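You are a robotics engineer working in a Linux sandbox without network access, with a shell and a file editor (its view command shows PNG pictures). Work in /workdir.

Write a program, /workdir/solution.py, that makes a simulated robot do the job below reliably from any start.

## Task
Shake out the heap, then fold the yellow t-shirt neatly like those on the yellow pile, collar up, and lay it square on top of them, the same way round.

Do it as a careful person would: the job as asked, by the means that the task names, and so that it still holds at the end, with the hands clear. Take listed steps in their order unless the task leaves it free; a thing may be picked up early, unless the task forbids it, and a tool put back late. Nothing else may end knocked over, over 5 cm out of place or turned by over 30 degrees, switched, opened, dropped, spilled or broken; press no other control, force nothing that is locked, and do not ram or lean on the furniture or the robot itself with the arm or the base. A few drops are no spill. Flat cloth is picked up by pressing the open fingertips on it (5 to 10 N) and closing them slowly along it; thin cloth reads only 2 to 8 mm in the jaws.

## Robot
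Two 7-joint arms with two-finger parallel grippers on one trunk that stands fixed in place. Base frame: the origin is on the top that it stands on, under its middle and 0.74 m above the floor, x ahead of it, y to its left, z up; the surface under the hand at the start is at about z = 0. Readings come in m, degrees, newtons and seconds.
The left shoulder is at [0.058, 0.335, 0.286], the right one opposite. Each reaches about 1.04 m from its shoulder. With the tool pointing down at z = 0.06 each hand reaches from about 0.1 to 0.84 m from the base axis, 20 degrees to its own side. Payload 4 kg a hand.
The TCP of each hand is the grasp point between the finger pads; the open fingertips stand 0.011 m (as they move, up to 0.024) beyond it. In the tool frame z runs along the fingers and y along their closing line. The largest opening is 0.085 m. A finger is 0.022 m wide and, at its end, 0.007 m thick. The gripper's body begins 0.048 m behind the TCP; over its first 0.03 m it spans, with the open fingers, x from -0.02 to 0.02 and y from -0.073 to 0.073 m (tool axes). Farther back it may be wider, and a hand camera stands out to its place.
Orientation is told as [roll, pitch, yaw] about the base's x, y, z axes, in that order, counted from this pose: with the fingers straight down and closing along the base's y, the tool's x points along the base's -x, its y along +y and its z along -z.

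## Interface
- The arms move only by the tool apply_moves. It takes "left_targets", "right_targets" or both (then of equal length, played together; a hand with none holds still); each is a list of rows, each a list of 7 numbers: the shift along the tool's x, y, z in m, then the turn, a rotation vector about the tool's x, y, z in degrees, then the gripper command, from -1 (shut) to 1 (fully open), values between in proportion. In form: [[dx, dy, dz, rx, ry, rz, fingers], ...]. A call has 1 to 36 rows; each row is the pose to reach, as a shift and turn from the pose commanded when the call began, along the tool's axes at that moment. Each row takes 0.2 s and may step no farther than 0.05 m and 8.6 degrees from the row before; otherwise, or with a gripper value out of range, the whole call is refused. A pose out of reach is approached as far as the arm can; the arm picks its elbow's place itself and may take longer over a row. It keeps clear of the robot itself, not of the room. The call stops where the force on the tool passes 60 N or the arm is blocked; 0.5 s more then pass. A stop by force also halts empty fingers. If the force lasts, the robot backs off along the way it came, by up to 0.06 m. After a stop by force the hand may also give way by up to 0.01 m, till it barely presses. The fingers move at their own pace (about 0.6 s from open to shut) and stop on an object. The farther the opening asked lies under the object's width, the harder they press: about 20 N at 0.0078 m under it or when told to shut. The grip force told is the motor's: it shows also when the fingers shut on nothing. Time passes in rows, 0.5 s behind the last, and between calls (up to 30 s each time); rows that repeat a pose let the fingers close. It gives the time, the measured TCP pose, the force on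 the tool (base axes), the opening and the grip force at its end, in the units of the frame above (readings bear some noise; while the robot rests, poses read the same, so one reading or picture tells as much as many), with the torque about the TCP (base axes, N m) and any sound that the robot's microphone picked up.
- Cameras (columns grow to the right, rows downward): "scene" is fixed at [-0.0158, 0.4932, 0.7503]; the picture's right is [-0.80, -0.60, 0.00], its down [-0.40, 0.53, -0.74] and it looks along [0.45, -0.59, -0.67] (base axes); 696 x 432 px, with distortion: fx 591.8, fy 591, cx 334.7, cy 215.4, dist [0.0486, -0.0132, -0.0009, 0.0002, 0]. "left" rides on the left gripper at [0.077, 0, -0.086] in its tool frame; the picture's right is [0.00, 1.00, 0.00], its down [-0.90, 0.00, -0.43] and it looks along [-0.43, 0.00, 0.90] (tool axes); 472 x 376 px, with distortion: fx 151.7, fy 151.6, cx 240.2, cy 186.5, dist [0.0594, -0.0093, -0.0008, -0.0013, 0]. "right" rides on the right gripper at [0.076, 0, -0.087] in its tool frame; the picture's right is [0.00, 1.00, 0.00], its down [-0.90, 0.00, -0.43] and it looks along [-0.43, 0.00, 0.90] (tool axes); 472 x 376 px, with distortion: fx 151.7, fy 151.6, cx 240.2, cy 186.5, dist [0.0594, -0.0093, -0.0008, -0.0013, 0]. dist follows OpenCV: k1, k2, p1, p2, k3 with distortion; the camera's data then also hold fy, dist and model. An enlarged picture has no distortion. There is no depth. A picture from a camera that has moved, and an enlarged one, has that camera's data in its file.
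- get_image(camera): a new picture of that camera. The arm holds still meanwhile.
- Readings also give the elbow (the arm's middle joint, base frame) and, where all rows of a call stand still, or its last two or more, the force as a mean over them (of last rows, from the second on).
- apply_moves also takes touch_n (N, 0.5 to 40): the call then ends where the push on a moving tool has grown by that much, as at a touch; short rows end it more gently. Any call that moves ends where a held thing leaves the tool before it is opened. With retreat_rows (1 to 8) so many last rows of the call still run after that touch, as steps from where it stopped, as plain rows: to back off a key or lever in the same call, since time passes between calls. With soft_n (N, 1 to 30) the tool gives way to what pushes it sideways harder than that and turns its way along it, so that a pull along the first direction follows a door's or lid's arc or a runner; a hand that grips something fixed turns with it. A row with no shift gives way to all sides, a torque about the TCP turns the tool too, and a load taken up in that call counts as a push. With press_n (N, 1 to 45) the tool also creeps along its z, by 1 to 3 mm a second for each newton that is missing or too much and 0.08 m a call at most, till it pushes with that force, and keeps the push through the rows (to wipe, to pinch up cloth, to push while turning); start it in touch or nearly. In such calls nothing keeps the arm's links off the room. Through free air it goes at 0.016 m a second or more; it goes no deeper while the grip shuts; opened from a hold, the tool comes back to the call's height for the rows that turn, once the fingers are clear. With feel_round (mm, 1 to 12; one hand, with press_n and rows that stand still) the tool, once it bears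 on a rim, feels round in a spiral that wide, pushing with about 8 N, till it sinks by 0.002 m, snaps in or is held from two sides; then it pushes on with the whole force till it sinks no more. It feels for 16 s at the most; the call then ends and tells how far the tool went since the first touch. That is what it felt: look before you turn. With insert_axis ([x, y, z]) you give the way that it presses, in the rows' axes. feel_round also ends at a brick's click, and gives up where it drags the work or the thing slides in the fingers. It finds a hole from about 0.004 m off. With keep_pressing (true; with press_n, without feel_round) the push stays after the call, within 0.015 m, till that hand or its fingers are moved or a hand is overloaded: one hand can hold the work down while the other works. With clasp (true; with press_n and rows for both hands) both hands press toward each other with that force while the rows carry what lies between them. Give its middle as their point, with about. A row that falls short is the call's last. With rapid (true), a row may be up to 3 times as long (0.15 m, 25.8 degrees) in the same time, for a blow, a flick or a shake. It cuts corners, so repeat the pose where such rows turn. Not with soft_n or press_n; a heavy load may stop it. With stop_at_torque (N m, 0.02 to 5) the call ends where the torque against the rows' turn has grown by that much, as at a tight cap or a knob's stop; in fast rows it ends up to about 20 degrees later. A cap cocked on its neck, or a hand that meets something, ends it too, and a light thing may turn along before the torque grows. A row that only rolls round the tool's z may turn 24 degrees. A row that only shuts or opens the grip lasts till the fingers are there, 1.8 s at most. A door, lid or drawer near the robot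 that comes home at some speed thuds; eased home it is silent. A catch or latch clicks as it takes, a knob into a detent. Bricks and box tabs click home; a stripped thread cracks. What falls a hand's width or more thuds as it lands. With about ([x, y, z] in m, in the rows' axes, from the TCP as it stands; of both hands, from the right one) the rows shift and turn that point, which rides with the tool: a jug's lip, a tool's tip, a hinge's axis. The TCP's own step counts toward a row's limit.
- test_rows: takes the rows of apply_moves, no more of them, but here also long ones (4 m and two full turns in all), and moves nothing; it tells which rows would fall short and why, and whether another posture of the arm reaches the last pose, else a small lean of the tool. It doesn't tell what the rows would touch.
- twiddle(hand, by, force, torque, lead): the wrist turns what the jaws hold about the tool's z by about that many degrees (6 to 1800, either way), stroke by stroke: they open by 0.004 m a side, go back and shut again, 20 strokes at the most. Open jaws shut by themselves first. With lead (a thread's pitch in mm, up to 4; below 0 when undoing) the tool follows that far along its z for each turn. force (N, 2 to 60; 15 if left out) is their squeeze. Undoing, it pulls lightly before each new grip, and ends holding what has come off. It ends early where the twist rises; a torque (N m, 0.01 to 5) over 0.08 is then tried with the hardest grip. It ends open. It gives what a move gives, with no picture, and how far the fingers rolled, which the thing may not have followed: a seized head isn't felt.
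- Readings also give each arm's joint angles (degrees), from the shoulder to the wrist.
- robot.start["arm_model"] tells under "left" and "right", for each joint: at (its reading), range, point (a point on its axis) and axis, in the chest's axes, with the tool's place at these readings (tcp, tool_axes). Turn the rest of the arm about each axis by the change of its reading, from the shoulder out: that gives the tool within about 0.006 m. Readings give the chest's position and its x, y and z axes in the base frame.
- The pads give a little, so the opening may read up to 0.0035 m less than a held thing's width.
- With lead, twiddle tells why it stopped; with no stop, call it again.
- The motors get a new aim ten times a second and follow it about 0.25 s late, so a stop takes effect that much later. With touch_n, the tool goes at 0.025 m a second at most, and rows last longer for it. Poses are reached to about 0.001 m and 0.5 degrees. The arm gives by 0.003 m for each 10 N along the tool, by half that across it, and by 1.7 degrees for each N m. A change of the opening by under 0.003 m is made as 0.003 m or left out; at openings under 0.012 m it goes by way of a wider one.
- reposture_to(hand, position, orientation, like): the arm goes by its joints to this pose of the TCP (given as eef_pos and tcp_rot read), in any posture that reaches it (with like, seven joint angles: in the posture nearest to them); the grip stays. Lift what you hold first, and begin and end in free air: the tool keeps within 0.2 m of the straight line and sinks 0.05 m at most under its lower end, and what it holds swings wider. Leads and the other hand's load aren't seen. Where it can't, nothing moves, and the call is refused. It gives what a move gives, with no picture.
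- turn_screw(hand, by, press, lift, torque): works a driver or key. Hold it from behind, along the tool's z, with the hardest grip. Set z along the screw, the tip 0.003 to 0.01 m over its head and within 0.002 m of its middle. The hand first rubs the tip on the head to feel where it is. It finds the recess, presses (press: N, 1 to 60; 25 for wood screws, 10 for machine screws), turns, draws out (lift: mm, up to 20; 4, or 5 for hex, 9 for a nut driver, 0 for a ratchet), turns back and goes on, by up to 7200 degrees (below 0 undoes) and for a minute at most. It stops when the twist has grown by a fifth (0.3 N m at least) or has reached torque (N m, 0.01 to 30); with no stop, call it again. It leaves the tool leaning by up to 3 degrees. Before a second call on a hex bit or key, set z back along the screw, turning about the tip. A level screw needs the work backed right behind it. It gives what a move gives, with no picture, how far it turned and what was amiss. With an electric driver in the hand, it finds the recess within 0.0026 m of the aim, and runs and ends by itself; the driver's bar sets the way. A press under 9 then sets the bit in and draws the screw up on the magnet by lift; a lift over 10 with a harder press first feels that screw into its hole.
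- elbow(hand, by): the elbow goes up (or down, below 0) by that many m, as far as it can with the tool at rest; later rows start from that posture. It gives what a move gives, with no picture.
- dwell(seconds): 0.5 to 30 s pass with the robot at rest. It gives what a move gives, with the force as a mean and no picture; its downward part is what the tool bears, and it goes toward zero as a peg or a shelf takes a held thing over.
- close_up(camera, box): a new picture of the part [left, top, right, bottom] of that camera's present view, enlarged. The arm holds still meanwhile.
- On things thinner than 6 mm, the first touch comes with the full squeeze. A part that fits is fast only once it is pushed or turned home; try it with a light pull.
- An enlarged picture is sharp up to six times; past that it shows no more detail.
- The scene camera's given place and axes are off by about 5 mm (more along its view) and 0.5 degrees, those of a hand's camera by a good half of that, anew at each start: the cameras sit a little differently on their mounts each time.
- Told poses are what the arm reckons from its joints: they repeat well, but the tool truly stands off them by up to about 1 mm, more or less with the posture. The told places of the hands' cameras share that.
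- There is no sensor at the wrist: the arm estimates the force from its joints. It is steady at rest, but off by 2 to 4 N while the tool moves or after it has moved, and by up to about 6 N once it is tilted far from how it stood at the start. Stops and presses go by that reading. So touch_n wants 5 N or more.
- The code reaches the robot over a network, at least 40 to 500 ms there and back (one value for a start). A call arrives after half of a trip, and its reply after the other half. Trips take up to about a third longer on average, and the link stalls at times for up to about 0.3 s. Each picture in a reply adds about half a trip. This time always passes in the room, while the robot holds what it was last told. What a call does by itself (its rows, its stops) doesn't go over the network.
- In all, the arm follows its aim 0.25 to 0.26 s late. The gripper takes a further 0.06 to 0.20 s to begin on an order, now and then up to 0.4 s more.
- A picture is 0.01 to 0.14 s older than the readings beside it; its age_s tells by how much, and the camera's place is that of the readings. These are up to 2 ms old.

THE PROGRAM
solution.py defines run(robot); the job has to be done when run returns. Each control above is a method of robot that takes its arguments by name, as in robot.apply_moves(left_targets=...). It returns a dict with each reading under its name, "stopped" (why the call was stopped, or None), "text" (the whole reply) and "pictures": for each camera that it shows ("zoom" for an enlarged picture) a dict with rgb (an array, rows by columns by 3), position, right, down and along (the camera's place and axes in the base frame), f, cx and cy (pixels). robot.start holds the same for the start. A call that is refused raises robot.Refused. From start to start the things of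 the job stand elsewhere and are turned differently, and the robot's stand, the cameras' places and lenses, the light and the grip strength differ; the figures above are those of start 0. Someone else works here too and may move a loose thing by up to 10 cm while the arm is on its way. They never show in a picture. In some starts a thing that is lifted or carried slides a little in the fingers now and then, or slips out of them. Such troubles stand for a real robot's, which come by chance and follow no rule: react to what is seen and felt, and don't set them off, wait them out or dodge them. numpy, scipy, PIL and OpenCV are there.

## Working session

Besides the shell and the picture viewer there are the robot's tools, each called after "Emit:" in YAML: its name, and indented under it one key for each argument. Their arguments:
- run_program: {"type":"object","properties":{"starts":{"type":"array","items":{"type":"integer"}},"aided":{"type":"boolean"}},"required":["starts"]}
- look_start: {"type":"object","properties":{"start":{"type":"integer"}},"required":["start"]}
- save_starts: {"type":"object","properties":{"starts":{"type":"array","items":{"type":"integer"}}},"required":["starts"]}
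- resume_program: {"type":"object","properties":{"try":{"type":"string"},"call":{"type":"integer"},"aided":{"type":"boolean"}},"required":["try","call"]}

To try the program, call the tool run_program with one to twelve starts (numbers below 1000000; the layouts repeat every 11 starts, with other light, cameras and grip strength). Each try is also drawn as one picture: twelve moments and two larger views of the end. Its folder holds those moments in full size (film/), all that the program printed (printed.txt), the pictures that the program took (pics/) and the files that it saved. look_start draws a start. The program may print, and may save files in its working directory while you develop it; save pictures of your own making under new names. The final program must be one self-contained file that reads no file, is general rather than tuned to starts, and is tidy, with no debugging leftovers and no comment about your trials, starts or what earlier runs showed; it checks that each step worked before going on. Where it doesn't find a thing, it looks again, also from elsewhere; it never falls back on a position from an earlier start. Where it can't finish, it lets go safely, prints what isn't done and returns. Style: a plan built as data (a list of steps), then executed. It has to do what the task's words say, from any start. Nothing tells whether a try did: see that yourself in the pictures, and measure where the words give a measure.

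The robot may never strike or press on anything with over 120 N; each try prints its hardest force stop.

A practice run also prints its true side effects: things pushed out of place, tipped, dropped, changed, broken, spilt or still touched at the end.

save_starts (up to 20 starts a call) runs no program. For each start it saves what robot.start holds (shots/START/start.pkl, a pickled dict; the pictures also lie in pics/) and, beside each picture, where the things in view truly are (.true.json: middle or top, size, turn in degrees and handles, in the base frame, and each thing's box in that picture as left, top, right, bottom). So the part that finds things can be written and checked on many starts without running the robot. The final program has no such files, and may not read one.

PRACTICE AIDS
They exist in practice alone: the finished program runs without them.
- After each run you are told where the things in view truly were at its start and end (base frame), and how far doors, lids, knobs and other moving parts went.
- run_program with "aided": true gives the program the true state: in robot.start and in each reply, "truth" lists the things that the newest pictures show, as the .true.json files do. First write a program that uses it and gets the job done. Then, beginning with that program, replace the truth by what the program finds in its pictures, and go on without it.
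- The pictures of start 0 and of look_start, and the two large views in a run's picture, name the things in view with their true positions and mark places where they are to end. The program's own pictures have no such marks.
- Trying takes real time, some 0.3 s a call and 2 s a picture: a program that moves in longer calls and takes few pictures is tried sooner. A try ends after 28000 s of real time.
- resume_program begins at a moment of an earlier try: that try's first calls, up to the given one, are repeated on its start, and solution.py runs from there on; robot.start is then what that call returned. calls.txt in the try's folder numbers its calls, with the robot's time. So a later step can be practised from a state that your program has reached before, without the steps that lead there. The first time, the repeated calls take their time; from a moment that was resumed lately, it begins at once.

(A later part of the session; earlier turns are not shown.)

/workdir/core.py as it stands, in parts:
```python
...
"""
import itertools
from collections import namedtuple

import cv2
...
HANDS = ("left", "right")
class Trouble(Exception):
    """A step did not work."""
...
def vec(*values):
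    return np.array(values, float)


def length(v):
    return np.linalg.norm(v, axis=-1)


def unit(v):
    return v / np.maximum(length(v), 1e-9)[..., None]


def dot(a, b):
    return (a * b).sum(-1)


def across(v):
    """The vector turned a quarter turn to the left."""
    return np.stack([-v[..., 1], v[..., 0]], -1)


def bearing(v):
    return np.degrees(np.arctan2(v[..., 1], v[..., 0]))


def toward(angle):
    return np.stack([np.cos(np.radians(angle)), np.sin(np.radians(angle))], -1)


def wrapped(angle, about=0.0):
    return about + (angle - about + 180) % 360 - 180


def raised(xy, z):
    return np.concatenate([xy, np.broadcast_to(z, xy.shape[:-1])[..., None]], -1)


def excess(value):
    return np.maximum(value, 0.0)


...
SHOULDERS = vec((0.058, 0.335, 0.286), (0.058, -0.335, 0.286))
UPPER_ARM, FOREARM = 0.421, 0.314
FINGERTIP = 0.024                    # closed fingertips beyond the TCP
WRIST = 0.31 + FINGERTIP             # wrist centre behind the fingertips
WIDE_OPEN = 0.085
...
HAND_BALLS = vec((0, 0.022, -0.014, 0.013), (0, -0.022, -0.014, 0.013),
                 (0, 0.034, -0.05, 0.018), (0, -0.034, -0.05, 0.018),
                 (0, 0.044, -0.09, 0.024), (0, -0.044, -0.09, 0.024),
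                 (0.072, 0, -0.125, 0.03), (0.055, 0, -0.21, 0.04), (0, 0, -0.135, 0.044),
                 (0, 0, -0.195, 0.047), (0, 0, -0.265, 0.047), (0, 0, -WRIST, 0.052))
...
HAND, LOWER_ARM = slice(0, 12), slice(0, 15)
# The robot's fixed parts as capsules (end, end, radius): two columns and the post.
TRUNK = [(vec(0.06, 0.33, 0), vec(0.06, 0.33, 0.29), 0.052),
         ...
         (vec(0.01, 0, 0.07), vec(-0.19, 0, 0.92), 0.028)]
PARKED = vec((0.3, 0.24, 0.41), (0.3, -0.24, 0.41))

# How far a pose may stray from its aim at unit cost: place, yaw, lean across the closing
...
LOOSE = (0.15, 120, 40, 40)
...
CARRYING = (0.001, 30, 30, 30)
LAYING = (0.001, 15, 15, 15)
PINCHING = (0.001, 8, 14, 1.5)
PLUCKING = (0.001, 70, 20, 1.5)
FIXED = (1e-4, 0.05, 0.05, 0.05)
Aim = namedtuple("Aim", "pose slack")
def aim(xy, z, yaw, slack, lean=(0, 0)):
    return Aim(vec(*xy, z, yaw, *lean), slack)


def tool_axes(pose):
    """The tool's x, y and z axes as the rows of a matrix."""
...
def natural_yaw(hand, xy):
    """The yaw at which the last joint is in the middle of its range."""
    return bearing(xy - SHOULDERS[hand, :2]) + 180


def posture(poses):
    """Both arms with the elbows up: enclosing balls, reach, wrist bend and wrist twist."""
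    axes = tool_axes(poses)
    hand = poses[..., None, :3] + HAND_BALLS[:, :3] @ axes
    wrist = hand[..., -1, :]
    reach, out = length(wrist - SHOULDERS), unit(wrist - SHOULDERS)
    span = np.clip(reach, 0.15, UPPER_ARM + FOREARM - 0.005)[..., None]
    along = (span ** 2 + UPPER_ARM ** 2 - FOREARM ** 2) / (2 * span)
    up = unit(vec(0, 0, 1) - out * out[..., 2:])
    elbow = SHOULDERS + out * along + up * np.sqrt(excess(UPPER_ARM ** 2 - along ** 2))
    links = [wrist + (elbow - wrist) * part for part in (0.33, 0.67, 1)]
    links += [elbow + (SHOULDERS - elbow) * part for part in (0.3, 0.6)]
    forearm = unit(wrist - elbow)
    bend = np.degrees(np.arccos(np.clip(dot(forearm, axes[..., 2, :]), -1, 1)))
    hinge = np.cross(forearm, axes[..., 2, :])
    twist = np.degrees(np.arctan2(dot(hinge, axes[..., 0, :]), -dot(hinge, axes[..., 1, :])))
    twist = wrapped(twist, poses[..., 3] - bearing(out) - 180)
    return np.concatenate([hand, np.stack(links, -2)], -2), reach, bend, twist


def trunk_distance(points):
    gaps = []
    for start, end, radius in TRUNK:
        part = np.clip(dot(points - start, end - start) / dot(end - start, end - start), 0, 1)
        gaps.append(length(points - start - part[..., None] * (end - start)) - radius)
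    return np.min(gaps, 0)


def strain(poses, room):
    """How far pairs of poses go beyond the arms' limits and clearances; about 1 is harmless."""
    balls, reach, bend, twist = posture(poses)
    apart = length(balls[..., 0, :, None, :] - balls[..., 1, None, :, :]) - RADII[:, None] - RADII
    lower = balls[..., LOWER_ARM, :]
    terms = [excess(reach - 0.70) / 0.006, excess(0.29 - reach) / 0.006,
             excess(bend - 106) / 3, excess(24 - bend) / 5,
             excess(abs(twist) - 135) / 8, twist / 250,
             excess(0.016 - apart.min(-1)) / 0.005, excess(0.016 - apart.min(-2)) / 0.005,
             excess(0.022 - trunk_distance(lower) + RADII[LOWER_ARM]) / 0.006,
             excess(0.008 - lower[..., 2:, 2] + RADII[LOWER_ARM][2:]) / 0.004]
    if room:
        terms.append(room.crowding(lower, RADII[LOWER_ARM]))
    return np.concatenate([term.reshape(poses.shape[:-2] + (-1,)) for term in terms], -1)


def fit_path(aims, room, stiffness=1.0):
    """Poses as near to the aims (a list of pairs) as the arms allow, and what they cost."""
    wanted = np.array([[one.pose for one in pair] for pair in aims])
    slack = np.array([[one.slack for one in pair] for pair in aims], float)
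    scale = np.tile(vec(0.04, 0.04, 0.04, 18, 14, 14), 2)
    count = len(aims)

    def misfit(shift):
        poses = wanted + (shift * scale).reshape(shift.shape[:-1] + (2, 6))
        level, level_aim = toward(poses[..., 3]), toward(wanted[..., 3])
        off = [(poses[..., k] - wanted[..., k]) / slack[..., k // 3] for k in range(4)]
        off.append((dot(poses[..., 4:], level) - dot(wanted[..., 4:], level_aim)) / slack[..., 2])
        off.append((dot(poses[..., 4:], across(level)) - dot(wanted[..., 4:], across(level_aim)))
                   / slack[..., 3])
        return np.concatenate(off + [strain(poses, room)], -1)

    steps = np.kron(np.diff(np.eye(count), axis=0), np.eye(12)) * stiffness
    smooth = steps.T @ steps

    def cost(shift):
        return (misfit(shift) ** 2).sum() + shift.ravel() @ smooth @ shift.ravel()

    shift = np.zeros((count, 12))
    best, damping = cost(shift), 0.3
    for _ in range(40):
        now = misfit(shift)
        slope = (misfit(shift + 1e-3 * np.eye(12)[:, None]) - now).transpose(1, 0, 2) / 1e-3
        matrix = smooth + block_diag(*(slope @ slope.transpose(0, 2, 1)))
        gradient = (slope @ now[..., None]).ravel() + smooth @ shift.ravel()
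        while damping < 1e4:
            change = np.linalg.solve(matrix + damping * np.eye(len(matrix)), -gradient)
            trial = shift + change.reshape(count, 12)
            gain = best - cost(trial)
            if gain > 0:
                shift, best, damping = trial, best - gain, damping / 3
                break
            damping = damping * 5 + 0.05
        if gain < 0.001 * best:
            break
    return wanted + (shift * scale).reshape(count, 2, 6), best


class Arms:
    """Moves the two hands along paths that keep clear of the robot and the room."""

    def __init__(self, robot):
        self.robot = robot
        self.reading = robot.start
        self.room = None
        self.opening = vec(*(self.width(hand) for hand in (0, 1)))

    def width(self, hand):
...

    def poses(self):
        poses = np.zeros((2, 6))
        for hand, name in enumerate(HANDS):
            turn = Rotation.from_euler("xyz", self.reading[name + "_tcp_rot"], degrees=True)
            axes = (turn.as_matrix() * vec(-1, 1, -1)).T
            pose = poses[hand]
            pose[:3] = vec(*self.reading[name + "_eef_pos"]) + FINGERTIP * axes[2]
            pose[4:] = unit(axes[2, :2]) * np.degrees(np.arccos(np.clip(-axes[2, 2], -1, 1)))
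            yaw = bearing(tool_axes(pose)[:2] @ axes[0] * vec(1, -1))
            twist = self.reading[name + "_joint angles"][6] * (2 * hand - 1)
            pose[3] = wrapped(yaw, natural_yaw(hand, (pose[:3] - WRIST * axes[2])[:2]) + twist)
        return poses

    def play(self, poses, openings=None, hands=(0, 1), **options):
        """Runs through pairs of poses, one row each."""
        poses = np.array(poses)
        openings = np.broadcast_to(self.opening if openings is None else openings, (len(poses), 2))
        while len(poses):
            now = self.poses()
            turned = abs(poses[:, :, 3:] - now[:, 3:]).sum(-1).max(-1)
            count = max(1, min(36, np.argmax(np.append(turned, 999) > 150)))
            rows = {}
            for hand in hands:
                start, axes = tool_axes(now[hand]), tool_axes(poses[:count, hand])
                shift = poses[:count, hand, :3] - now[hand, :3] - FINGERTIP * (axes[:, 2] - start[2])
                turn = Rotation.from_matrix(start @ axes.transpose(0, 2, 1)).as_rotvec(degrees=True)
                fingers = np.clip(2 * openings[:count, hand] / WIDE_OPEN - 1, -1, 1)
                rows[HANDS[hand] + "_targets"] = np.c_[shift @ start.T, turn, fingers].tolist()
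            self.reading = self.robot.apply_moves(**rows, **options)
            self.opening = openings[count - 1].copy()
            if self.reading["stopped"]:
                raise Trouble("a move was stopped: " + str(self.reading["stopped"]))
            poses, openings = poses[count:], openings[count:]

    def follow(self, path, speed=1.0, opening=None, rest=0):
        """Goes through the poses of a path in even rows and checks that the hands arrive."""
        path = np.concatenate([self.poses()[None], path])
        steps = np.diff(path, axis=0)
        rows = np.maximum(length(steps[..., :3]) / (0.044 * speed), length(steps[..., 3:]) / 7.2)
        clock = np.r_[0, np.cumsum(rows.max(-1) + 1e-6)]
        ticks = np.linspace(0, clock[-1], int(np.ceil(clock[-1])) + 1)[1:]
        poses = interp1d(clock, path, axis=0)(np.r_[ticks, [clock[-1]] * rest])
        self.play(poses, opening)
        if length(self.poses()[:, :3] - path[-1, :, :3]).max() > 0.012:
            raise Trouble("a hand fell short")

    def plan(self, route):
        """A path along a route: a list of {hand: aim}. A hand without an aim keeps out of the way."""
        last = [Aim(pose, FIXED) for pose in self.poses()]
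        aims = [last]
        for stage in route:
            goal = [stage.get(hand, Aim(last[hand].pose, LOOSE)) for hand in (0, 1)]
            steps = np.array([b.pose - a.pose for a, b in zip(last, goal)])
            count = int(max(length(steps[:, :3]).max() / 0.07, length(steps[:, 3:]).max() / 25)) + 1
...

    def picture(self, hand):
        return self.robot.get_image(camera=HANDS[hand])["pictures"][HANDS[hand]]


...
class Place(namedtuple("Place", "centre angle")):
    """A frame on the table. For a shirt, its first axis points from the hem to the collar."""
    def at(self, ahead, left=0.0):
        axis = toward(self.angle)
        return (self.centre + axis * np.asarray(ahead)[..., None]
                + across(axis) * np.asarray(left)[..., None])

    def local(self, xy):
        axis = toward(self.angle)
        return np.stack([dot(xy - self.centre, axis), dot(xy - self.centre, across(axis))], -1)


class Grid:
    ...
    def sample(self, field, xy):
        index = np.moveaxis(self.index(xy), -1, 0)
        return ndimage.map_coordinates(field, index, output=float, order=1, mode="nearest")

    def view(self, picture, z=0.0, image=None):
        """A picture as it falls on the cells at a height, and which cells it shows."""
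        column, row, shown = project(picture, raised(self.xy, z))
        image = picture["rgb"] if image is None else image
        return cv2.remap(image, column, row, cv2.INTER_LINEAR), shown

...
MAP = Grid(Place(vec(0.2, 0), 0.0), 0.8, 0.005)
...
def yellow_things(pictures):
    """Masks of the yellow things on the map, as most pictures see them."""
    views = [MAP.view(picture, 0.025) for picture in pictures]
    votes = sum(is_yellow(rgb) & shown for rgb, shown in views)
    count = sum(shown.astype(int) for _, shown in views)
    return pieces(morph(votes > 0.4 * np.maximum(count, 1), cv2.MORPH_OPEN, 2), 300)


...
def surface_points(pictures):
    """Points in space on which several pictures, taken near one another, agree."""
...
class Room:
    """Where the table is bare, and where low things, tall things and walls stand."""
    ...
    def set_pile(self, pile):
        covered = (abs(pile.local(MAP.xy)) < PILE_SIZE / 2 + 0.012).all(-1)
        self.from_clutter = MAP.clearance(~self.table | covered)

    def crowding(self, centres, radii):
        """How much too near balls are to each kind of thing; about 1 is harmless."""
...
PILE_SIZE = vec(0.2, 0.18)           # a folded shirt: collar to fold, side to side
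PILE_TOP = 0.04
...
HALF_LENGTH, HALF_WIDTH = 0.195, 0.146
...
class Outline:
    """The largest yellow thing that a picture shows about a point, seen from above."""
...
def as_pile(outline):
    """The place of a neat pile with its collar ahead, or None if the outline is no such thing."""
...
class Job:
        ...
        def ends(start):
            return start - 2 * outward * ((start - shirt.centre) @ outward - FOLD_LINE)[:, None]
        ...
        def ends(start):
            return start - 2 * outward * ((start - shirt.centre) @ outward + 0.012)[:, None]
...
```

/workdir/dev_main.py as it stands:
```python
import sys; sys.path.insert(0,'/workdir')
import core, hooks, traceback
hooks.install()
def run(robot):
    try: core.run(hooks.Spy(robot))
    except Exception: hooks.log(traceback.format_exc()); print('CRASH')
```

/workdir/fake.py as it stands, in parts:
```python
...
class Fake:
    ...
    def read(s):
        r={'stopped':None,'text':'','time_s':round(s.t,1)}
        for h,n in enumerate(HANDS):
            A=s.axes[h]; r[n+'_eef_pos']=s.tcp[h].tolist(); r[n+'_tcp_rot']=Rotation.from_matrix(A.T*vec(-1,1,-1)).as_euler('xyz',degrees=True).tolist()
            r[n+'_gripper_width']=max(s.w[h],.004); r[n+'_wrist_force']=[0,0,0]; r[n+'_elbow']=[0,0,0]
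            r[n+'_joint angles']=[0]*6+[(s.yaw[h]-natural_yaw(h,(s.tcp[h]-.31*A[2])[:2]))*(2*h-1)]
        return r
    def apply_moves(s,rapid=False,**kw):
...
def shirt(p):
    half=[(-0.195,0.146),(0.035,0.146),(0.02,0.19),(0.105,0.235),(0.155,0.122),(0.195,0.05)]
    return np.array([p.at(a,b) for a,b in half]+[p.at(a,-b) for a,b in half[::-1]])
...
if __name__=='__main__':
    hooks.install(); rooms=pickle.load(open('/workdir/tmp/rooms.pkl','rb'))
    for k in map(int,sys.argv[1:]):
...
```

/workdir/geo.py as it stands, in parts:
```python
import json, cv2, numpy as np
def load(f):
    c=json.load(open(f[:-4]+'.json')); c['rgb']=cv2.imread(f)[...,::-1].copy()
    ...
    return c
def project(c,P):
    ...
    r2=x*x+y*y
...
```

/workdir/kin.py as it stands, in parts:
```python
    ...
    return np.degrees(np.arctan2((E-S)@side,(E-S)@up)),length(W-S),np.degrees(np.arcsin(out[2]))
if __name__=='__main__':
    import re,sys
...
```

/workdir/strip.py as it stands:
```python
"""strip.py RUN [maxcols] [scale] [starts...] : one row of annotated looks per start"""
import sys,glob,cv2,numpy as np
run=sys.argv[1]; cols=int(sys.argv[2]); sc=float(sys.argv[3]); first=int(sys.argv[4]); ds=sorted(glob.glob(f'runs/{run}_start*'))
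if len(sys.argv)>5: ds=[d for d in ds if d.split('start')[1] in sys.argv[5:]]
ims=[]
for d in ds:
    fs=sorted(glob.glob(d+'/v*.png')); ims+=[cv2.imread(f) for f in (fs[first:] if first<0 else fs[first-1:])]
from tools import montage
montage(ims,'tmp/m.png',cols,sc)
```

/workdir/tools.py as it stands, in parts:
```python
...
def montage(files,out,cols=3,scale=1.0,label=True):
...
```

```bash
cd /workdir; cat > t_map.py <<'E'
import sys,glob,cv2,numpy as np,warnings,time,pickle,os
from core import *
from geo import load
from tools import montage
def show(a): return np.ascontiguousarray(a[::-1,::-1])
outs=[]; rooms={}
for d in sys.argv[1:]:
    k=int(d.split('start')[1])
    al=[load(f) for f in sorted(glob.glob(f'{d}/pics/*.png')) if '/000' not in f][:14]; cs=al[:10]
    Y=yellow_things(cs)
    room=Room(cs,np.concatenate([surface_points(cs[4+h::2]) for h in (0,1)]),np.any(Y,0))
    for m,z in zip(Y,(al[11],al[13])):
        o=Outline(z,MAP.xy[m].mean(0),0.03,0.2); p=as_pile(o)
        if p: room.set_pile(p); pile=p
        else: heap=o.centre
    rooms[k%11]=(room,tuple(pile),heap)
    vis=np.ma.median(np.ma.array([MAP.view(c)[0] for c in cs],mask=[np.dstack([~MAP.view(c)[1]]*3) for c in cs]),axis=0).filled(0).astype('u1')[...,::-1]//2
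    vis[room.from_clutter>0]+=np.uint8((0,70,0)); vis[room.from_walls<0]=(60,60,120); vis[room.from_tall<0]=(0,0,255)
    vis=show(vis)[30:230,30:290].copy(); cv2.putText(vis,str(k),(2,12),0,.5,(255,255,255)); outs+=[vis]
pickle.dump(rooms,open('tmp/rooms.pkl','wb'))
montage(outs,'tmp/m.png',4,1.4)
E
python3 t_map.py runs/017_*
```

```text
(no output)
```

View /workdir/tmp/m.png

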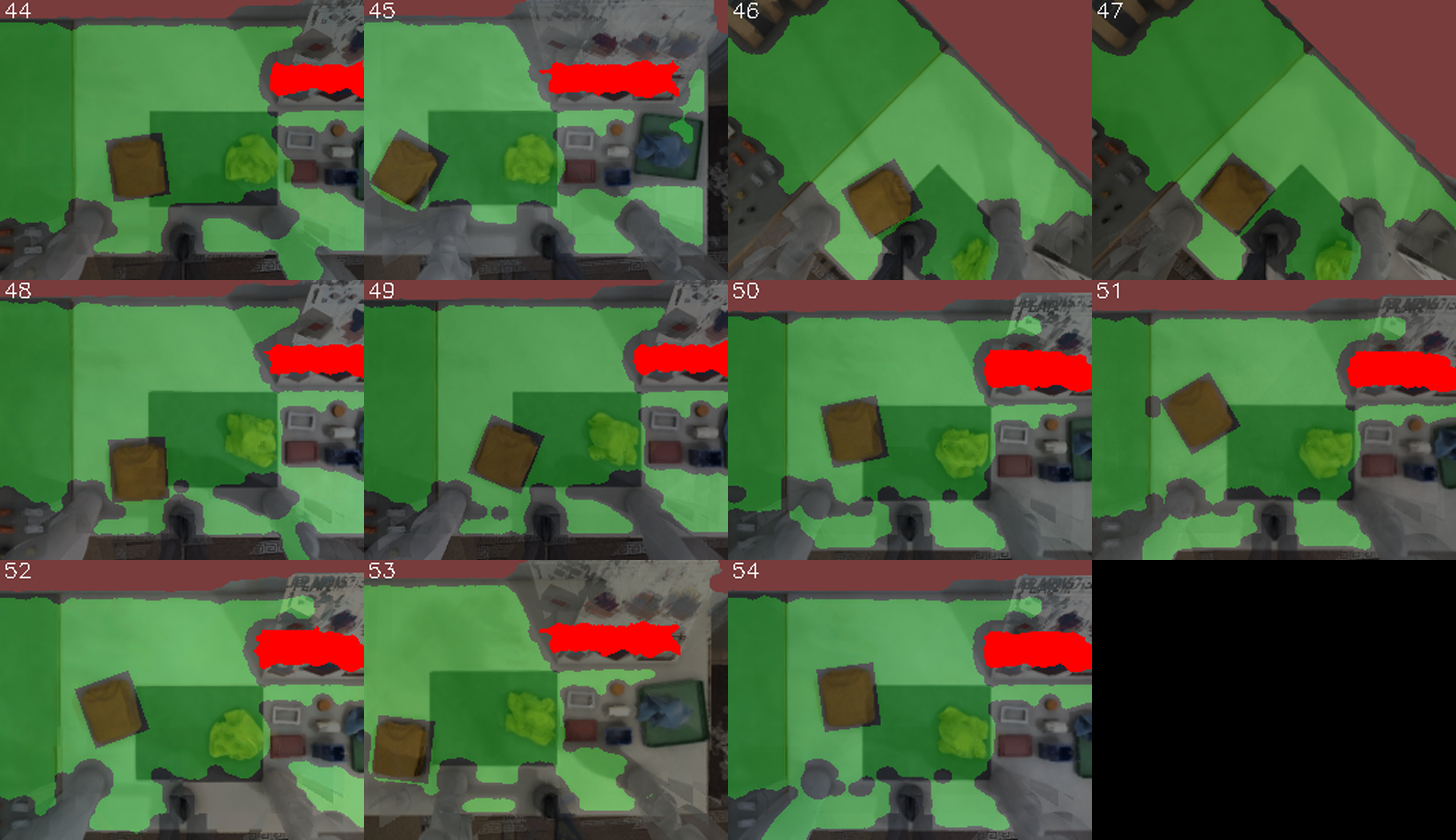

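```bash
cd /workdir
python3 - <<'E'
p='/workdir/src/b_arms.py'; s=open(p).read()
a=s.index('RADII = '); b=s.index('# The robot\'s fixed parts')
s=s[:a]+'''FOREARM_BALLS, UPPER_ARM_BALLS = (0.25, 0.5, 0.75, 1), (0.2, 0.4, 0.6, 0.8)
RADII = np.r_[HAND_BALLS[:, 3], 0.045, 0.045, 0.045, 0.055, 0.05, 0.05, 0.05, 0.05]
LOWER_ARM = slice(0, 16)
UP = vec(0, 0, 1)
'''+s[b:]
s=s.replace('''PARKED = vec((0.3, 0.24, 0.41), (0.3, -0.24, 0.41))
''','')
a=s.index('def posture('); b=s.index('def trunk_distance')
s=s[:a]+'''def crossing(left, right):
    """How far the line between the hands is turned from that which keeps each arm on its side."""
    middle = (left + right) / 2
    natural = unit(middle - SHOULDERS[1, :2]) - unit(middle - SHOULDERS[0, :2])
    return wrapped(bearing(left - right) - bearing(natural))


def posture(poses, elbows):
    """Both arms, with the elbows toward given ways: enclosing balls, reach, wrist bend and twist."""
    axes = tool_axes(poses)
    hand = poses[..., None, :3] + HAND_BALLS[:, :3] @ axes
    wrist = hand[..., -1, :]
    reach, out = length(wrist - SHOULDERS), unit(wrist - SHOULDERS)
    span = np.clip(reach, 0.15, UPPER_ARM + FOREARM - 0.005)[..., None]
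    along = (span ** 2 + UPPER_ARM ** 2 - FOREARM ** 2) / (2 * span)
    aside = unit(elbows - out * dot(out, elbows)[..., None])
    elbow = SHOULDERS + out * along + aside * np.sqrt(excess(UPPER_ARM ** 2 - along ** 2))
    links = [wrist + (elbow - wrist) * part for part in FOREARM_BALLS]
    links += [elbow + (SHOULDERS - elbow) * part for part in UPPER_ARM_BALLS]
    forearm = unit(wrist - elbow)
    bend = np.degrees(np.arccos(np.clip(dot(forearm, axes[..., 2, :]), -1, 1)))
    hinge = np.cross(forearm, axes[..., 2, :])
    twist = np.degrees(np.arctan2(dot(hinge, axes[..., 0, :]), -dot(hinge, axes[..., 1, :])))
    twist = wrapped(twist, poses[..., 3] - bearing(out) - 180)
    return np.concatenate([hand, np.stack(links, -2)], -2), reach, bend, twist


'''+s[b:]
a=s.index('def strain('); b=s.index('    wanted = np.array([[one.pose')
s=s[:a]+'''def strain(poses, room, elbows=UP, caution=0):
    """How far pairs of poses go beyond the arms' limits and clearances; about 1 is harmless."""
    balls, reach, bend, twist = posture(poses, elbows)
    left, right = balls[..., 0, :, :], balls[..., 1, :, :]
    squares = (dot(left, left)[..., None] + dot(right, right)[..., None, :]
               - 2 * left @ right.swapaxes(-1, -2))
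    apart = np.sqrt(excess(squares)) - RADII[:, None] - RADII
    lower, radii = balls[..., LOWER_ARM, :], RADII[LOWER_ARM]
    gap = 0.018 + 0.01 * caution
    terms = [excess(reach - 0.695 + 0.01 * caution) / 0.005, excess(0.285 - reach) / 0.006,
             excess(bend - 106 + 4 * caution) / 2.5, excess(22 - bend) / 4,
             excess(abs(twist) - 135 + 15 * caution) / 8, twist / 250,
             excess(abs(crossing(poses[..., 0, :2], poses[..., 1, :2])) - 105) / 6,
             excess(gap - apart.min(-1)) / 0.005, excess(gap - apart.min(-2)) / 0.005,
             excess(gap - trunk_distance(lower) + radii) / 0.005,
             excess(0.008 - lower[..., 2:, 2] + radii[2:]) / 0.004]
    if room:
        terms.append(room.crowding(lower, radii))
    return np.concatenate([term.reshape(poses.shape[:-2] + (-1,)) for term in terms], -1)


def fit_path(aims, straining, stiffness=1.0, guess=None):
    """Poses as near to the aims (a list of pairs) as the strain allows, and what they cost."""
'''+s[b:]
s=s.replace("return np.concatenate(off + [strain(poses, room)], -1)","return np.concatenate(off + [straining(poses)], -1)")
s=s.replace("    shift = np.zeros((count, 12))\n","    shift = np.zeros((count, 12)) if guess is None else (guess - wanted).reshape(count, 12) / scale\n")
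s=s.replace("if gain < 0.001 * best:","if gain < 0.003 * best + 0.01:")
s=s.replace('''class Arms:
''','''class Joints:
    """Foresees where the elbows go: the arms follow the hands with the least joint motion."""

    def __init__(self, start):
        self.at, self.points, self.axes, self.tcp, self.tool = (
            np.array([start["arm_model"][name][key] for name in HANDS])
            for key in ("at", "point", "axis", "tcp", "tool_axes"))
        self.chest = vec(*start["chest position"])

    def forward(self, angles):
        """The joints' points and axes, the TCP and the tool's axes, of both arms."""
        turns = (self.axes * (angles - self.at)[..., None]).reshape(-1, 3)
        turns = Rotation.from_rotvec(-turns, degrees=True).as_matrix().reshape(2, 7, 3, 3)
        turn, shift, points, axes = np.eye(3), self.chest, [], []
        for k in range(7):
            points.append(self.points[:, k, None] @ turn + shift)
            axes.append(self.axes[:, k, None] @ turn)
            turn = turns[:, k] @ turn
            shift = points[-1] - self.points[:, k, None] @ turn
        return np.hstack(points), np.hstack(axes), self.tcp[:, None] @ turn + shift, self.tool @ turn

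    def along(self, angles, path):
        """The ways from shoulder to elbow and the joint angles at each pose of a path."""
        elbows, track = [], []
        for before, pose in zip(np.concatenate([path[:1], path]), path):
            for part in (0.25, 0.5, 0.75, 1):
                points, axes, tcp, tool = self.forward(angles)
                goal = before + (pose - before) * part
                wanted = tool_axes(goal)
                error = np.c_[goal[:, :3] - FINGERTIP * wanted[:, 2] - tcp[:, 0],
                              np.cross(tool, wanted).sum(1) / 2]
                slopes = np.concatenate([np.cross(axes, tcp - points), axes], -1)
                push = np.linalg.solve(slopes.swapaxes(1, 2) @ slopes + 2e-4 * np.eye(6), error[..., None])
                angles = angles + np.degrees(slopes @ push)[..., 0]
                angles[:, 3] = np.maximum(angles[:, 3], 20)
            elbows.append(self.forward(angles)[0][:, 3] - SHOULDERS)
            track.append(angles)
        return np.array(elbows), np.array(track)


class Arms:
''')
s=s.replace('''        self.room = None
        self.opening''','''        self.joints = Joints(robot.start)
        self.room = None
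        self.opening''')
s=s.replace('''    def poses(self):
''','''    def angles(self):
        return np.array([self.reading[name + "_joint angles"] for name in HANDS], float)

    def poses(self):
''')
s=s.replace('''twist = self.reading[name + "_joint angles"][6] * (2 * hand - 1)''','''twist = self.angles()[hand, 6] * (2 * hand - 1)''')
a=s.index('    def play('); b=s.index('    def picture(')
s=s[:a]+'''    def play(self, poses, openings=None, hands=(0, 1), **options):
        """Runs through pairs of poses, one row each. Tells whether they were in reach."""
        poses = np.array(poses)
        openings = np.broadcast_to(self.opening if openings is None else openings, (len(poses), 2))
        while len(poses):
            now = self.poses()
            turned = abs(poses[:, :, 3:] - now[:, 3:]).sum(-1).max(-1)
            count = max(1, min(36, np.argmax(np.append(turned, 999) > 170)))
            rows = {}
            for hand in hands:
                start, axes = tool_axes(now[hand]), tool_axes(poses[:count, hand])
                shift = poses[:count, hand, :3] - now[hand, :3] - FINGERTIP * (axes[:, 2] - start[2])
                turn = Rotation.from_matrix(start @ axes.transpose(0, 2, 1)).as_rotvec(degrees=True)
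                fingers = np.clip(2 * openings[:count, hand] / WIDE_OPEN - 1, -1, 1)
                rows[HANDS[hand] + "_targets"] = np.c_[shift @ start.T, turn, fingers].tolist()
            self.reading = self.robot.apply_moves(**rows, **options)
            self.opening = openings[count - 1].copy()
            if self.reading["stopped"]:
                raise Trouble(str(self.reading["stopped"]))
            if "out of reach" in self.reading["text"]:
                return False
            poses, openings = poses[count:], openings[count:]
        return True

    def follow(self, path, speed=1.0, opening=None, rest=0):
        """Goes through the poses of a path in even rows. Tells whether the hands arrived."""
        steps = np.diff(path, axis=0)
        rows = np.maximum(length(steps[..., :3]) / (0.044 * speed), length(steps[..., 3:]) / 7.2)
        clock = np.r_[0, np.cumsum(rows.max(-1) + 1e-6)]
        ticks = np.linspace(0, clock[-1], int(np.ceil(clock[-1])) + 1)[1:]
        self.play(interp1d(clock, path, axis=0)(np.r_[ticks, [clock[-1]] * rest]), opening)
        off = self.poses() - path[-1]
        return length(off[:, :3]).max() < 0.01 and length(off[:, 4:]).max() < 6

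    def plan(self, route, caution):
        """A path along a route of {hand: aim}; a hand without an aim only keeps out of the way.

        Also gives the stage that each pose leads to, and the worst strain on the way.
        """
        last = [Aim(pose, FIXED) for pose in self.poses()]
        aims, stages = [last], [0]
        for number, stage in enumerate(route):
            goal = [stage.get(hand, Aim(last[hand].pose, LOOSE)) for hand in (0, 1)]
            steps = np.array([b.pose - a.pose for a, b in zip(last, goal)])
            count = int(max(length(steps[:, :3]).max() / 0.07, length(steps[:, 3:]).max() / 25)) + 1
            for k in range(1, count):
                aims.append([Aim(a.pose + step * k / count, np.maximum(a.slack, b.slack))
                             for a, b, step in zip(last, goal, steps)])
            aims.append(goal)
            stages += [number] * count
            last = goal
        path, elbows = None, UP
        for _ in range(3):
            path, _ = fit_path(aims, partial(strain, room=self.room, elbows=elbows, caution=caution),
                               guess=path)
            elbows, angles = self.joints.along(self.angles(), path)
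        strains = np.maximum(strain(path, self.room, elbows).max(-1), (abs(angles).max((1, 2)) - 160) / 5)
        return path, stages, strains.max() if strains.max() > strains[0] + 0.5 else 0

    def go(self, route, **options):
        """Follows a route; where an arm gets to a limit, raises the elbows and plans anew."""
        for caution in range(3):
            path, stages, worst = self.plan(route, caution)
            if worst > 1.5 and self.raise_elbows():
                path, stages, worst = self.plan(route, caution)
            if worst > 5:
                raise Trouble("there is no clear way for the arms")
            if self.follow(path, **options):
                return
            reached = length(path[..., :3] - self.poses()[:, :3]).sum(-1).argmin()
            route = route[stages[min(reached + 1, len(path) - 1)]:]
            self.raise_elbows()
        raise Trouble("a hand fell short")

    def raise_elbows(self):
        """Tells whether an elbow was low enough to be raised."""
        highest = posture(self.poses(), UP)[0][:, LOWER_ARM.stop - 1, 2]
        gains = highest - [self.reading[name + "_elbow"][2] for name in HANDS]
        for hand in np.flatnonzero(gains > 0.012):
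            self.reading = self.robot.elbow(hand=HANDS[hand], by=gains[hand] - 0.002)
        return gains.max() > 0.012

    def untwist(self):
        """Brings arms whose joints have wound up back to their plain posture, high in free air."""
        for hand, name in enumerate(HANDS):
            angles, pose = self.angles()[hand], self.poses()[hand]
            if abs(angles[[2, 4]]).max() > 55 or angles[5] < 0:
                wrist = pose[:3] - WRIST * tool_axes(pose)[2]
                heading = natural_yaw(hand, wrist[:2]) - 180
                sense, twist = 2 * hand - 1, wrapped(pose[3] - heading - 180)
                like = vec(heading * sense, 0, 0, angles[3], 0, 90, twist * sense)
                with contextlib.suppress(self.robot.Refused):
                    self.reading = self.robot.reposture_to(
                        hand=name, position=self.reading[name + "_eef_pos"],
                        orientation=self.reading[name + "_tcp_rot"], like=like.tolist())

'''+s[b:]
open(p,'w').write(s)
p='/workdir/src/a_base.py'; s=open(p).read()
s=s.replace("import itertools\nfrom collections import namedtuple\n","import contextlib\nimport itertools\nfrom collections import namedtuple\nfrom functools import partial\n")
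open(p,'w').write(s)
E
cat > src/f_haul.py <<'E'

# ---------------------------------------------------------------- moving cloth, as data

# How to take cloth: the way out over its edge (None if any will do), the fingers' opening, their
# lean toward the cloth, the height of what it lies on, and how still the inner finger stays.
Grip = namedtuple("Grip", "outward opening lean floor still", defaults=(None, 0.04, 0, 0.0, 0.6))
# A place on the way of the gripped points, with the turn of the cloth since it was taken.
Stop = namedtuple("Stop", "points z turn lean slack", defaults=(0, (0, 0), CARRYING))
# Where and how to take cloth, and way(points, hands): the stops that take it up and lay it down.
Haul = namedtuple("Haul", "points grip way hands", defaults=(None,))
Hold = namedtuple("Hold", "cost hands yaws")

SIDES = vec(1, -1)
BITE = 0.03                          # cloth taken into the fingers at an edge
FOLD_LINE = 0.088                    # the side folds, from the middle of the shirt
STRIP_GRIP = 0.065                   # the two grips on the folded strip, likewise
BUNDLE_BITE = 0.046
HEM_SPAN, TIP_SPAN = 0.275, 0.45     # between the hands when they hold the hem, or two far tips
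TIP_LINE = 0.125                     # where far tips are laid, ahead of the middle of a place


def route_of(stops, hold):
    """The hands' aims at the stops; a hand whose yaw is None turns as suits its arm."""
    return [{hand: aim(xy, z, natural_yaw(hand, xy) if yaw is None else yaw + stop.turn,
                       stop.slack, stop.lean)
             for hand, yaw, xy, z in zip(hold.hands, hold.yaws, stop.points, stop.z * vec(1, 1))}
            for stop in stops]


def taking(points, grip):
    """The stop at which the open fingers stand on the cloth, the inner one on its point."""
    if grip.outward is None:
        return Stop(points, grip.floor + 0.007, slack=PLUCKING)
    sine = np.sin(np.radians(grip.lean))
    return Stop(points + grip.outward * grip.opening / 2,
                grip.floor + 0.005 + (grip.opening / 2 + 0.007) * sine,
                lean=-grip.outward * grip.lean, slack=PINCHING)


def aside(hand):
    return aim(vec(0.27, 0.38 * SIDES[hand]), 0.38, 180, LOOSE)


def best_hold(haul, room):
    """The hands and yaws that do a haul with the least strain."""
    points, grip = haul.points, haul.grip
    holds = [Hold(1e4, None, None)]
    for hands in [haul.hands] if haul.hands else itertools.permutations((0, 1), len(points)):
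        if len(hands) == 2 and abs(crossing(*points[list(hands)])) > 115:
            continue
        up, down = haul.way(points, hands)
        stops = [taking(points, grip)] + up[1:2] + up[2:][-1:] + down[:1] + down[-2:]
        choices = [[None]] * len(hands)
        if grip.outward is not None:
            for k, hand in enumerate(hands):
                naturals = vec(*(natural_yaw(hand, stop.points[k]) - stop.turn for stop in stops))
                yaws = wrapped(bearing(grip.outward) + SIDES * 90, naturals.mean())
                twists = abs(yaws[:, None] - naturals).max(1)
                choices[k] = yaws[twists <= max(twists.min(), 150)]
        for yaws in itertools.product(*choices):
            route = route_of(stops, Hold(0, hands, yaws))
            aims = [[stage.get(hand) or aside(hand) for hand in (0, 1)] for stage in route]
            holds.append(Hold(fit_path(aims, partial(strain, room=room), 0.3)[1], hands, yaws))
    return min(holds, key=lambda hold: hold.cost)


def uncrossed(points, hands):
    """Two points in the order in which the hands reach them without crossing."""
    return points if abs(crossing(*points[list(hands)])) < 90 else points[::-1]


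def swing(start, end, z, hands):
    """Stops that carry two points to two others, turning so that the arms do not cross."""
    middles = vec(start.mean(0), end.mean(0))
    lines = vec(start[0] - start[1], end[0] - end[1])
    crossed = vec(*(crossing(*points[list(hands)]) for points in (start, end)))
    naturals = bearing(lines) - crossed
    turn = crossed[1] - crossed[0] + wrapped(naturals[1] - naturals[0])
    count = int(abs(turn) / 30) + 1
    stops = []
    for part in np.arange(1, count + 1) / count:
        share = vec(1 - part, part)
        half = toward(bearing(lines[0]) + turn * part) * (share @ length(lines)) / 2
        stops.append(Stop(share @ middles + SIDES[:, None] * half, z, turn * part))
    return stops


def lifting(points, inward, z):
    """Stops that peel cloth off the table until it hangs, moving a little toward its middle."""
    return [Stop(points + inward * 0.4, z * 0.4), Stop(points + inward * 0.9, z)]


def laying(points, inward, depth, floor, turn, drag=0.03):
    """Stops that lay hanging cloth down, so that it trails inward from the points."""
    return [Stop(points + inward * (depth + drag), floor + depth, turn),
            Stop(points + inward * depth * 0.35, floor + depth * 0.3, turn, inward * 15),
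            Stop(points, floor + 0.012, turn, inward * 32, LAYING)]


def trailing(point, grip, zone, side, depth):
    """The haul that lifts the shirt by one point and lays it across the zone as a strip."""
    end, inward = zone.at(0.07, vec(side * (depth / 2 - 0.04))), across(toward(zone.angle)) * -side

    def way(points, hands):
        return ([Stop(points, 0.2), Stop(points, depth), Stop(zone.at(0.04, vec(0)), depth)],
                laying(end, inward, depth - 0.08, 0.0, 0))
    return Haul(point[None], grip, way)


def spreading(points, grip, centre, ends, goal, depth, hands=None):
    """The haul that lifts the shirt by two points and lays it down in a goal.

    ends(span, hands) gives the points at which the hands are to end.
    """
    def way(start, order):
        span = length(start[0] - start[1])
        end = ends(span, order)
        inward = goal.centre - end.mean(0)
        up = lifting(start, centre - start.mean(0), depth + 0.04)
        up += swing(up[-1].points, ends(max(span - 0.01, 0.17), order) + inward, depth + 0.04, order)
        return up, laying(end, unit(inward), depth, 0.0, up[-1].turn)
    return Haul(points, grip, way, hands)


def by_tips(points, centre, zone):
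    return spreading(points, Grip(), centre,
                     lambda span, hands: uncrossed(zone.at(TIP_LINE, SIDES * span / 2), hands), zone, 0.32)


def by_hem(points, shirt, goal, hands, flip):
    sides = -SIDES if flip else SIDES
    return spreading(points, Grip(-toward(shirt.angle), 0.036), shirt.centre,
                     lambda span, _: goal.at(0.012 - HALF_LENGTH, sides * span / 2), goal, 0.39, hands)


def folding(points, grip, crease, floor):
    """The haul that turns a flap over, in an arc about a line through the point crease."""
    def way(start, hands):
        reach = (start - crease) @ grip.outward
        stops = []
        for part in np.linspace(0, 1, 7)[1:]:
            gone = (1 - np.cos(np.pi * part)) / 2
            z = (floor + 0.004) * gone + 0.85 * reach * np.sin(np.pi * part)
            stops.append(Stop(start - 2 * gone * reach[:, None] * grip.outward, z, 0,
                              grip.outward * 36 * part, LAYING))
        return stops[:3], stops[3:]
    return Haul(points, grip, way)


def side_fold(shirt, side, cuff):
    outward = across(toward(shirt.angle)) * side
    points = vec(shirt.at(0.018 - HALF_LENGTH, side * HALF_WIDTH), cuff) - outward * BITE
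    return folding(points, Grip(outward, 0.036), shirt.at(0, side * FOLD_LINE), 0.008)


def half_fold(shirt):
    return folding(shirt.at(BITE - HALF_LENGTH, SIDES * STRIP_GRIP), Grip(-toward(shirt.angle)),
                   shirt.at(-0.012), 0.016)


def transfer(collar, pile, depth=0.165):
    """The haul that takes a folded shirt by its collar end, turns it over and lays it on the pile."""
    grip = Grip(toward(collar.angle), 0.054, 18, still=0.25)
    back, z = -toward(pile.angle), PILE_TOP + depth + 0.05

    def way(start, hands):
        end = pile.at(PILE_SIZE[0] / 2 - 0.03, -SIDES * length(start[0] - start[1]) / 2)
        up = lifting(start, -grip.outward * depth / 2, z)
        up += swing(up[-1].points, end + back * (depth + 0.015), z, hands)
        return up, laying(end, back, depth, PILE_TOP + 0.01, up[-1].turn, drag=0.015)
    return Haul(collar.at(-BUNDLE_BITE, SIDES * STRIP_GRIP), grip, way)

E
cat > src/g_layout.py <<'E'

# ---------------------------------------------------------------- where to work

class Layout:
    """Chooses where and which way round the shirt is to lie."""

    EXTRA_LAY = 12                   # the cost of taking it up by the hem once more
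    # Points on one half of a shirt's rim, and within it.
    RIM = vec((-0.195, 0.05), (-0.195, 0.1), (-0.195, 0.146), (-0.14, 0.146), (-0.08, 0.146),
              (-0.02, 0.146), (0.025, 0.19), (0.1, 0.225), (0.135, 0.17), (0.16, 0.12),
              (0.195, 0.05), (-0.1, 0.04), (0.05, 0.04))

    def __init__(self, room, pile):
        self.room, self.pile = room, pile
        ticks = np.arange(0.2, 0.66, 0.01), np.arange(-0.4, 0.41, 0.01)
        centres = np.stack(np.meshgrid(*ticks), -1).reshape(-1, 2)
        ranked = []
        for angle in range(0, 360, 15):
            effort = self.cramping(Place(centres, angle)) + self.reaching(Place(centres, angle))
            ranked.append((effort.min(), Place(centres[effort.argmin()], angle)))
        ranked.sort(key=lambda entry: entry[0])
        self.places = [place for effort, place in ranked[:18] if effort < 3 * ranked[0][0] + 60]
        cramping = np.concatenate([self.cramping(place) for place in self.places])
        self.holding = np.array([self.hem_holds(place, place) for place in self.places])
        opening = [best_hold(by_tips(place.at(TIP_LINE, SIDES * TIP_SPAN / 2), place.centre, place), room).cost
                   for place in self.places]
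        self.zone = self.places[np.argmin(2 * cramping + opening + self.holding.min(1) / 2)]
        # What is still to pay from each place, lying face down (0) or face up (1).
        self.rest = np.array([(self.finishing(place), 1e4) for place in self.places])
        for _ in range(2):
            for face in (0, 1):
                again = self.holding + [self.onward(order ^ face)[0] for order in (0, 1)]
                self.rest[:, face] = np.minimum(self.rest[:, face],
                                                again.min(1) + cramping + self.EXTRA_LAY)

    def cramping(self, place):
        """The cost of a shirt's nearness to other things, above all to the pile."""
        cost = 0
        for (ahead, left), side in itertools.product(self.RIM, SIDES):
            xy = np.atleast_2d(place.at(ahead, side * left))
            from_pile = (abs(self.pile.local(xy)) - PILE_SIZE / 2).max(-1)
            cost = cost + ((excess(0.025 - MAP.sample(self.room.from_clutter, xy)) / 0.014) ** 2
                           + (excess(0.035 - from_pile) / 0.012) ** 2)
        return cost

    def reaching(self, place):
        """A rough cost of the reaching that it takes to lay a shirt at a place and fold it."""
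        def one(hand, xy):
            reach = length(xy - SHOULDERS[hand, :2])
            tall = np.minimum(MAP.sample(self.room.from_tall, xy),
                              MAP.sample(self.room.from_walls, xy) + 0.03)
            return ((excess(reach - 0.62) / 0.06) ** 2 + (excess(0.32 - reach) / 0.05) ** 2
                    + (excess(0.15 - tall) / 0.04) ** 2
                    + (excess(0.13 - trunk_distance(raised(xy, 0.08))) / 0.035) ** 2)

        def both(left, right):
            return one(0, left) + one(1, right) + (excess(abs(crossing(left, right)) - 60) / 20) ** 2

        pairs = [((ahead, left), (ahead, -left))
                 for ahead, left in ((-0.18, 0.13), (0.22, 0.13), (-0.18, 0.065), (0.17, 0.065))]
        pairs += [((-0.18, side * hem), (0.07, side * cuff))
                  for side in SIDES for hem, cuff in ((0.13, 0.19), (0.05, 0))]
        return sum(np.minimum(both(place.at(*a), place.at(*b)), both(place.at(*b), place.at(*a)))
                   for a, b in pairs)

    def hem_holds(self, shirt, goal):
        """The costs of laying a shirt in a goal by its hem, in either order of the hands."""
        points = shirt.at(0.026 - HALF_LENGTH, SIDES * 0.13)
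        return [best_hold(by_hem(points, shirt, goal, hands, False), self.room).cost
                for hands in ((0, 1), (1, 0))]

    def finishing(self, shirt):
        """The cost of folding a shirt that lies face down, and of taking it to the pile."""
        hauls = [side_fold(shirt, side, shirt.at(0.07, side * 0.21)) for side in SIDES]
        hauls += [half_fold(shirt), transfer(Place(shirt.at(0.185), shirt.angle), self.pile)]
        return self.cramping(shirt).item() + sum(best_hold(haul, self.room).cost for haul in hauls)

    def onward(self, order, known=True):
        """The cost, place and face of the best lay, holding the hem as one face down is held in an order."""
        rest = self.rest if known else self.rest.mean(1, keepdims=True)
        costs = self.holding[:, [order, 1 - order]] + rest
        index, face = np.unravel_index(costs.argmin(), costs.shape)
        return costs.min(), self.places[index], face

    def next_lay(self, shirt, face):
        """The cost, goal, hands and flip of the best lay by the hem. The face may be unknown (None)."""
        choices = []
        for order, cost in enumerate(self.hem_holds(shirt, shirt)):
            rest, goal, new_face = self.onward(order ^ (face or 0), face is not None)
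            choices.append((cost / 2 + rest, goal, (order, 1 - order), new_face != (face or 0)))
        return min(choices, key=lambda choice: choice[0])

    def suits(self, shirt):
        """Whether a shirt that lies face down may as well be folded where it is."""
        return self.finishing(shirt) < 1.2 * self.next_lay(shirt, 0)[0] + self.EXTRA_LAY

E
cat > t_lay.py <<'E'
import sys,pickle,time
from core import *
from tools import montage
rooms=pickle.load(open('tmp/rooms.pkl','rb')); outs=[]
def px(xy): i=MAP.index(xy); return np.round(np.stack([320-i[...,1],320-i[...,0]],-1)*1.5).astype('i4')
def draw(vis,p,col):
    half=[(-0.195,0.146),(0.035,0.146),(0.02,0.2),(0.105,0.235),(0.155,0.122),(0.195,0.05)]
    pts=np.array([p.at(a,b) for a,b in half]+[p.at(a,-b) for a,b in half[::-1]]); cv2.polylines(vis,[px(pts)],True,col,1)
def one(k):
    room,pile,heap=rooms[k]; pile=Place(*pile); t=time.time(); L=Layout(room,pile); pickle.dump(L,open(f'tmp/lay{k}.pkl','wb'))
    s=f'{k} {time.time()-t:.0f}s n{len(L.places)} zone {L.zone.centre.round(2)} {L.zone.angle} cramp {L.cramping(L.zone).item():.0f} tips {best_hold(by_tips(L.zone.at(TIP_LINE,SIDES*.225),L.zone.centre,L.zone),room).cost:.0f}'
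    vis=np.zeros(room.table.shape+(3,),'u1'); vis[room.from_clutter>0]=(70,90,70); vis[room.from_walls<0]=(60,60,120); vis[room.from_tall<0]=(0,0,255)
    vis=cv2.resize(vis[::-1,::-1],None,fx=1.5,fy=1.5); draw(vis,L.zone,(255,255,255))
    for o,col in ((0,(0,255,255)),(1,(255,0,255))):
        c,p,f=L.onward(o); s+=f' | o{o} {c:.0f} {p.centre.round(2)} {p.angle} face{f}'; draw(vis,p,col)
        if f==0:
            hs=[side_fold(p, side, p.at(0.07, side * 0.21)) for side in SIDES]+[half_fold(p), transfer(Place(p.at(0.185), p.angle), pile)]
            s+=f' cr{L.cramping(p).item():.0f} hem{L.hem_holds(p,p)[o]:.0f} '+str([round(best_hold(h,room).cost) for h in hs])
    cv2.arrowedLine(vis,px(pile.centre),px(pile.at(0.1)),(0,255,255))
    for q in SHOULDERS: cv2.circle(vis,px(q[:2]),15,(255,255,255))
    cv2.putText(vis,str(k),(45,70),0,.6,(255,255,255))
    return s,vis[50:310,40:400]
if __name__=='__main__':
    import multiprocessing as mp
    res=mp.Pool(2).map(one,[int(a) for a in sys.argv[1:]] or sorted(rooms),1)
    for s,_ in res: print(s)
    montage([v for _,v in res],'tmp/m.png',4,1)
E
./build.sh; export OMP_NUM_THREADS=1 OPENBLAS_NUM_THREADS=1; time python3 t_lay.py
```

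```text
multiprocessing.pool.RemoteTraceback: 
"""
Traceback (most recent call last):
  File "/workdir/t_lay.py", line 10, in one
    room,pile,heap=rooms[k]; pile=Place(*pile); t=time.time(); L=Layout(room,pile); pickle.dump(L,open(f'tmp/lay{k}.pkl','wb'))
                                                                 ~~~~~~^^^^^^^^^^^
  File "/workdir/core.py", line 958, in __init__
    opening = [best_hold(by_tips(place.at(TIP_LINE, SIDES * TIP_SPAN / 2), place.centre, place), room).cost
               ~~~~~~~~~^^^^^^^^^^^^^^^^^^^^^^^^^^^^^^^^^^^^^^^^^^^^^^^^^^^^^^^^^^^^^^^^^^^^^^^^^^^^^^
  File "/workdir/core.py", line 812, in best_hold
    up, down = haul.way(points, hands)
               ~~~~~~~~^^^^^^^^^^^^^^^
  File "/workdir/core.py", line 878, in way
    end = ends(span, order)
  File "/workdir/core.py", line 888, in <lambda>
    lambda span, hands: uncrossed(zone.at(TIP_LINE, SIDES * span / 2), hands), zone, 0.32)
                        ~~~~~~~~~^^^^^^^^^^^^^^^^^^^^^^^^^^^^^^^^^^^^^^^^^^^^
  File "/workdir/core.py", line 1153, in uncrossed
    straight = dot(points[0] - points[1], toward(natural_bearing(points.mean(0)))) > 0
                                                 ^^^^^^^^^^^^^^^
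NameError: name 'natural_bearing' is not defined
"""

The above exception was the direct cause of the following exception:

Traceback (most recent call last):
  File "/workdir/t_lay.py", line 25, in <module>
    res=mp.Pool(2).map(one,[int(a) for a in sys.argv[1:]] or sorted(rooms),1)
NameError: name 'natural_bearing' is not defined

real	0m23.253s
user	0m41.791s
sys	0m0.126s
```

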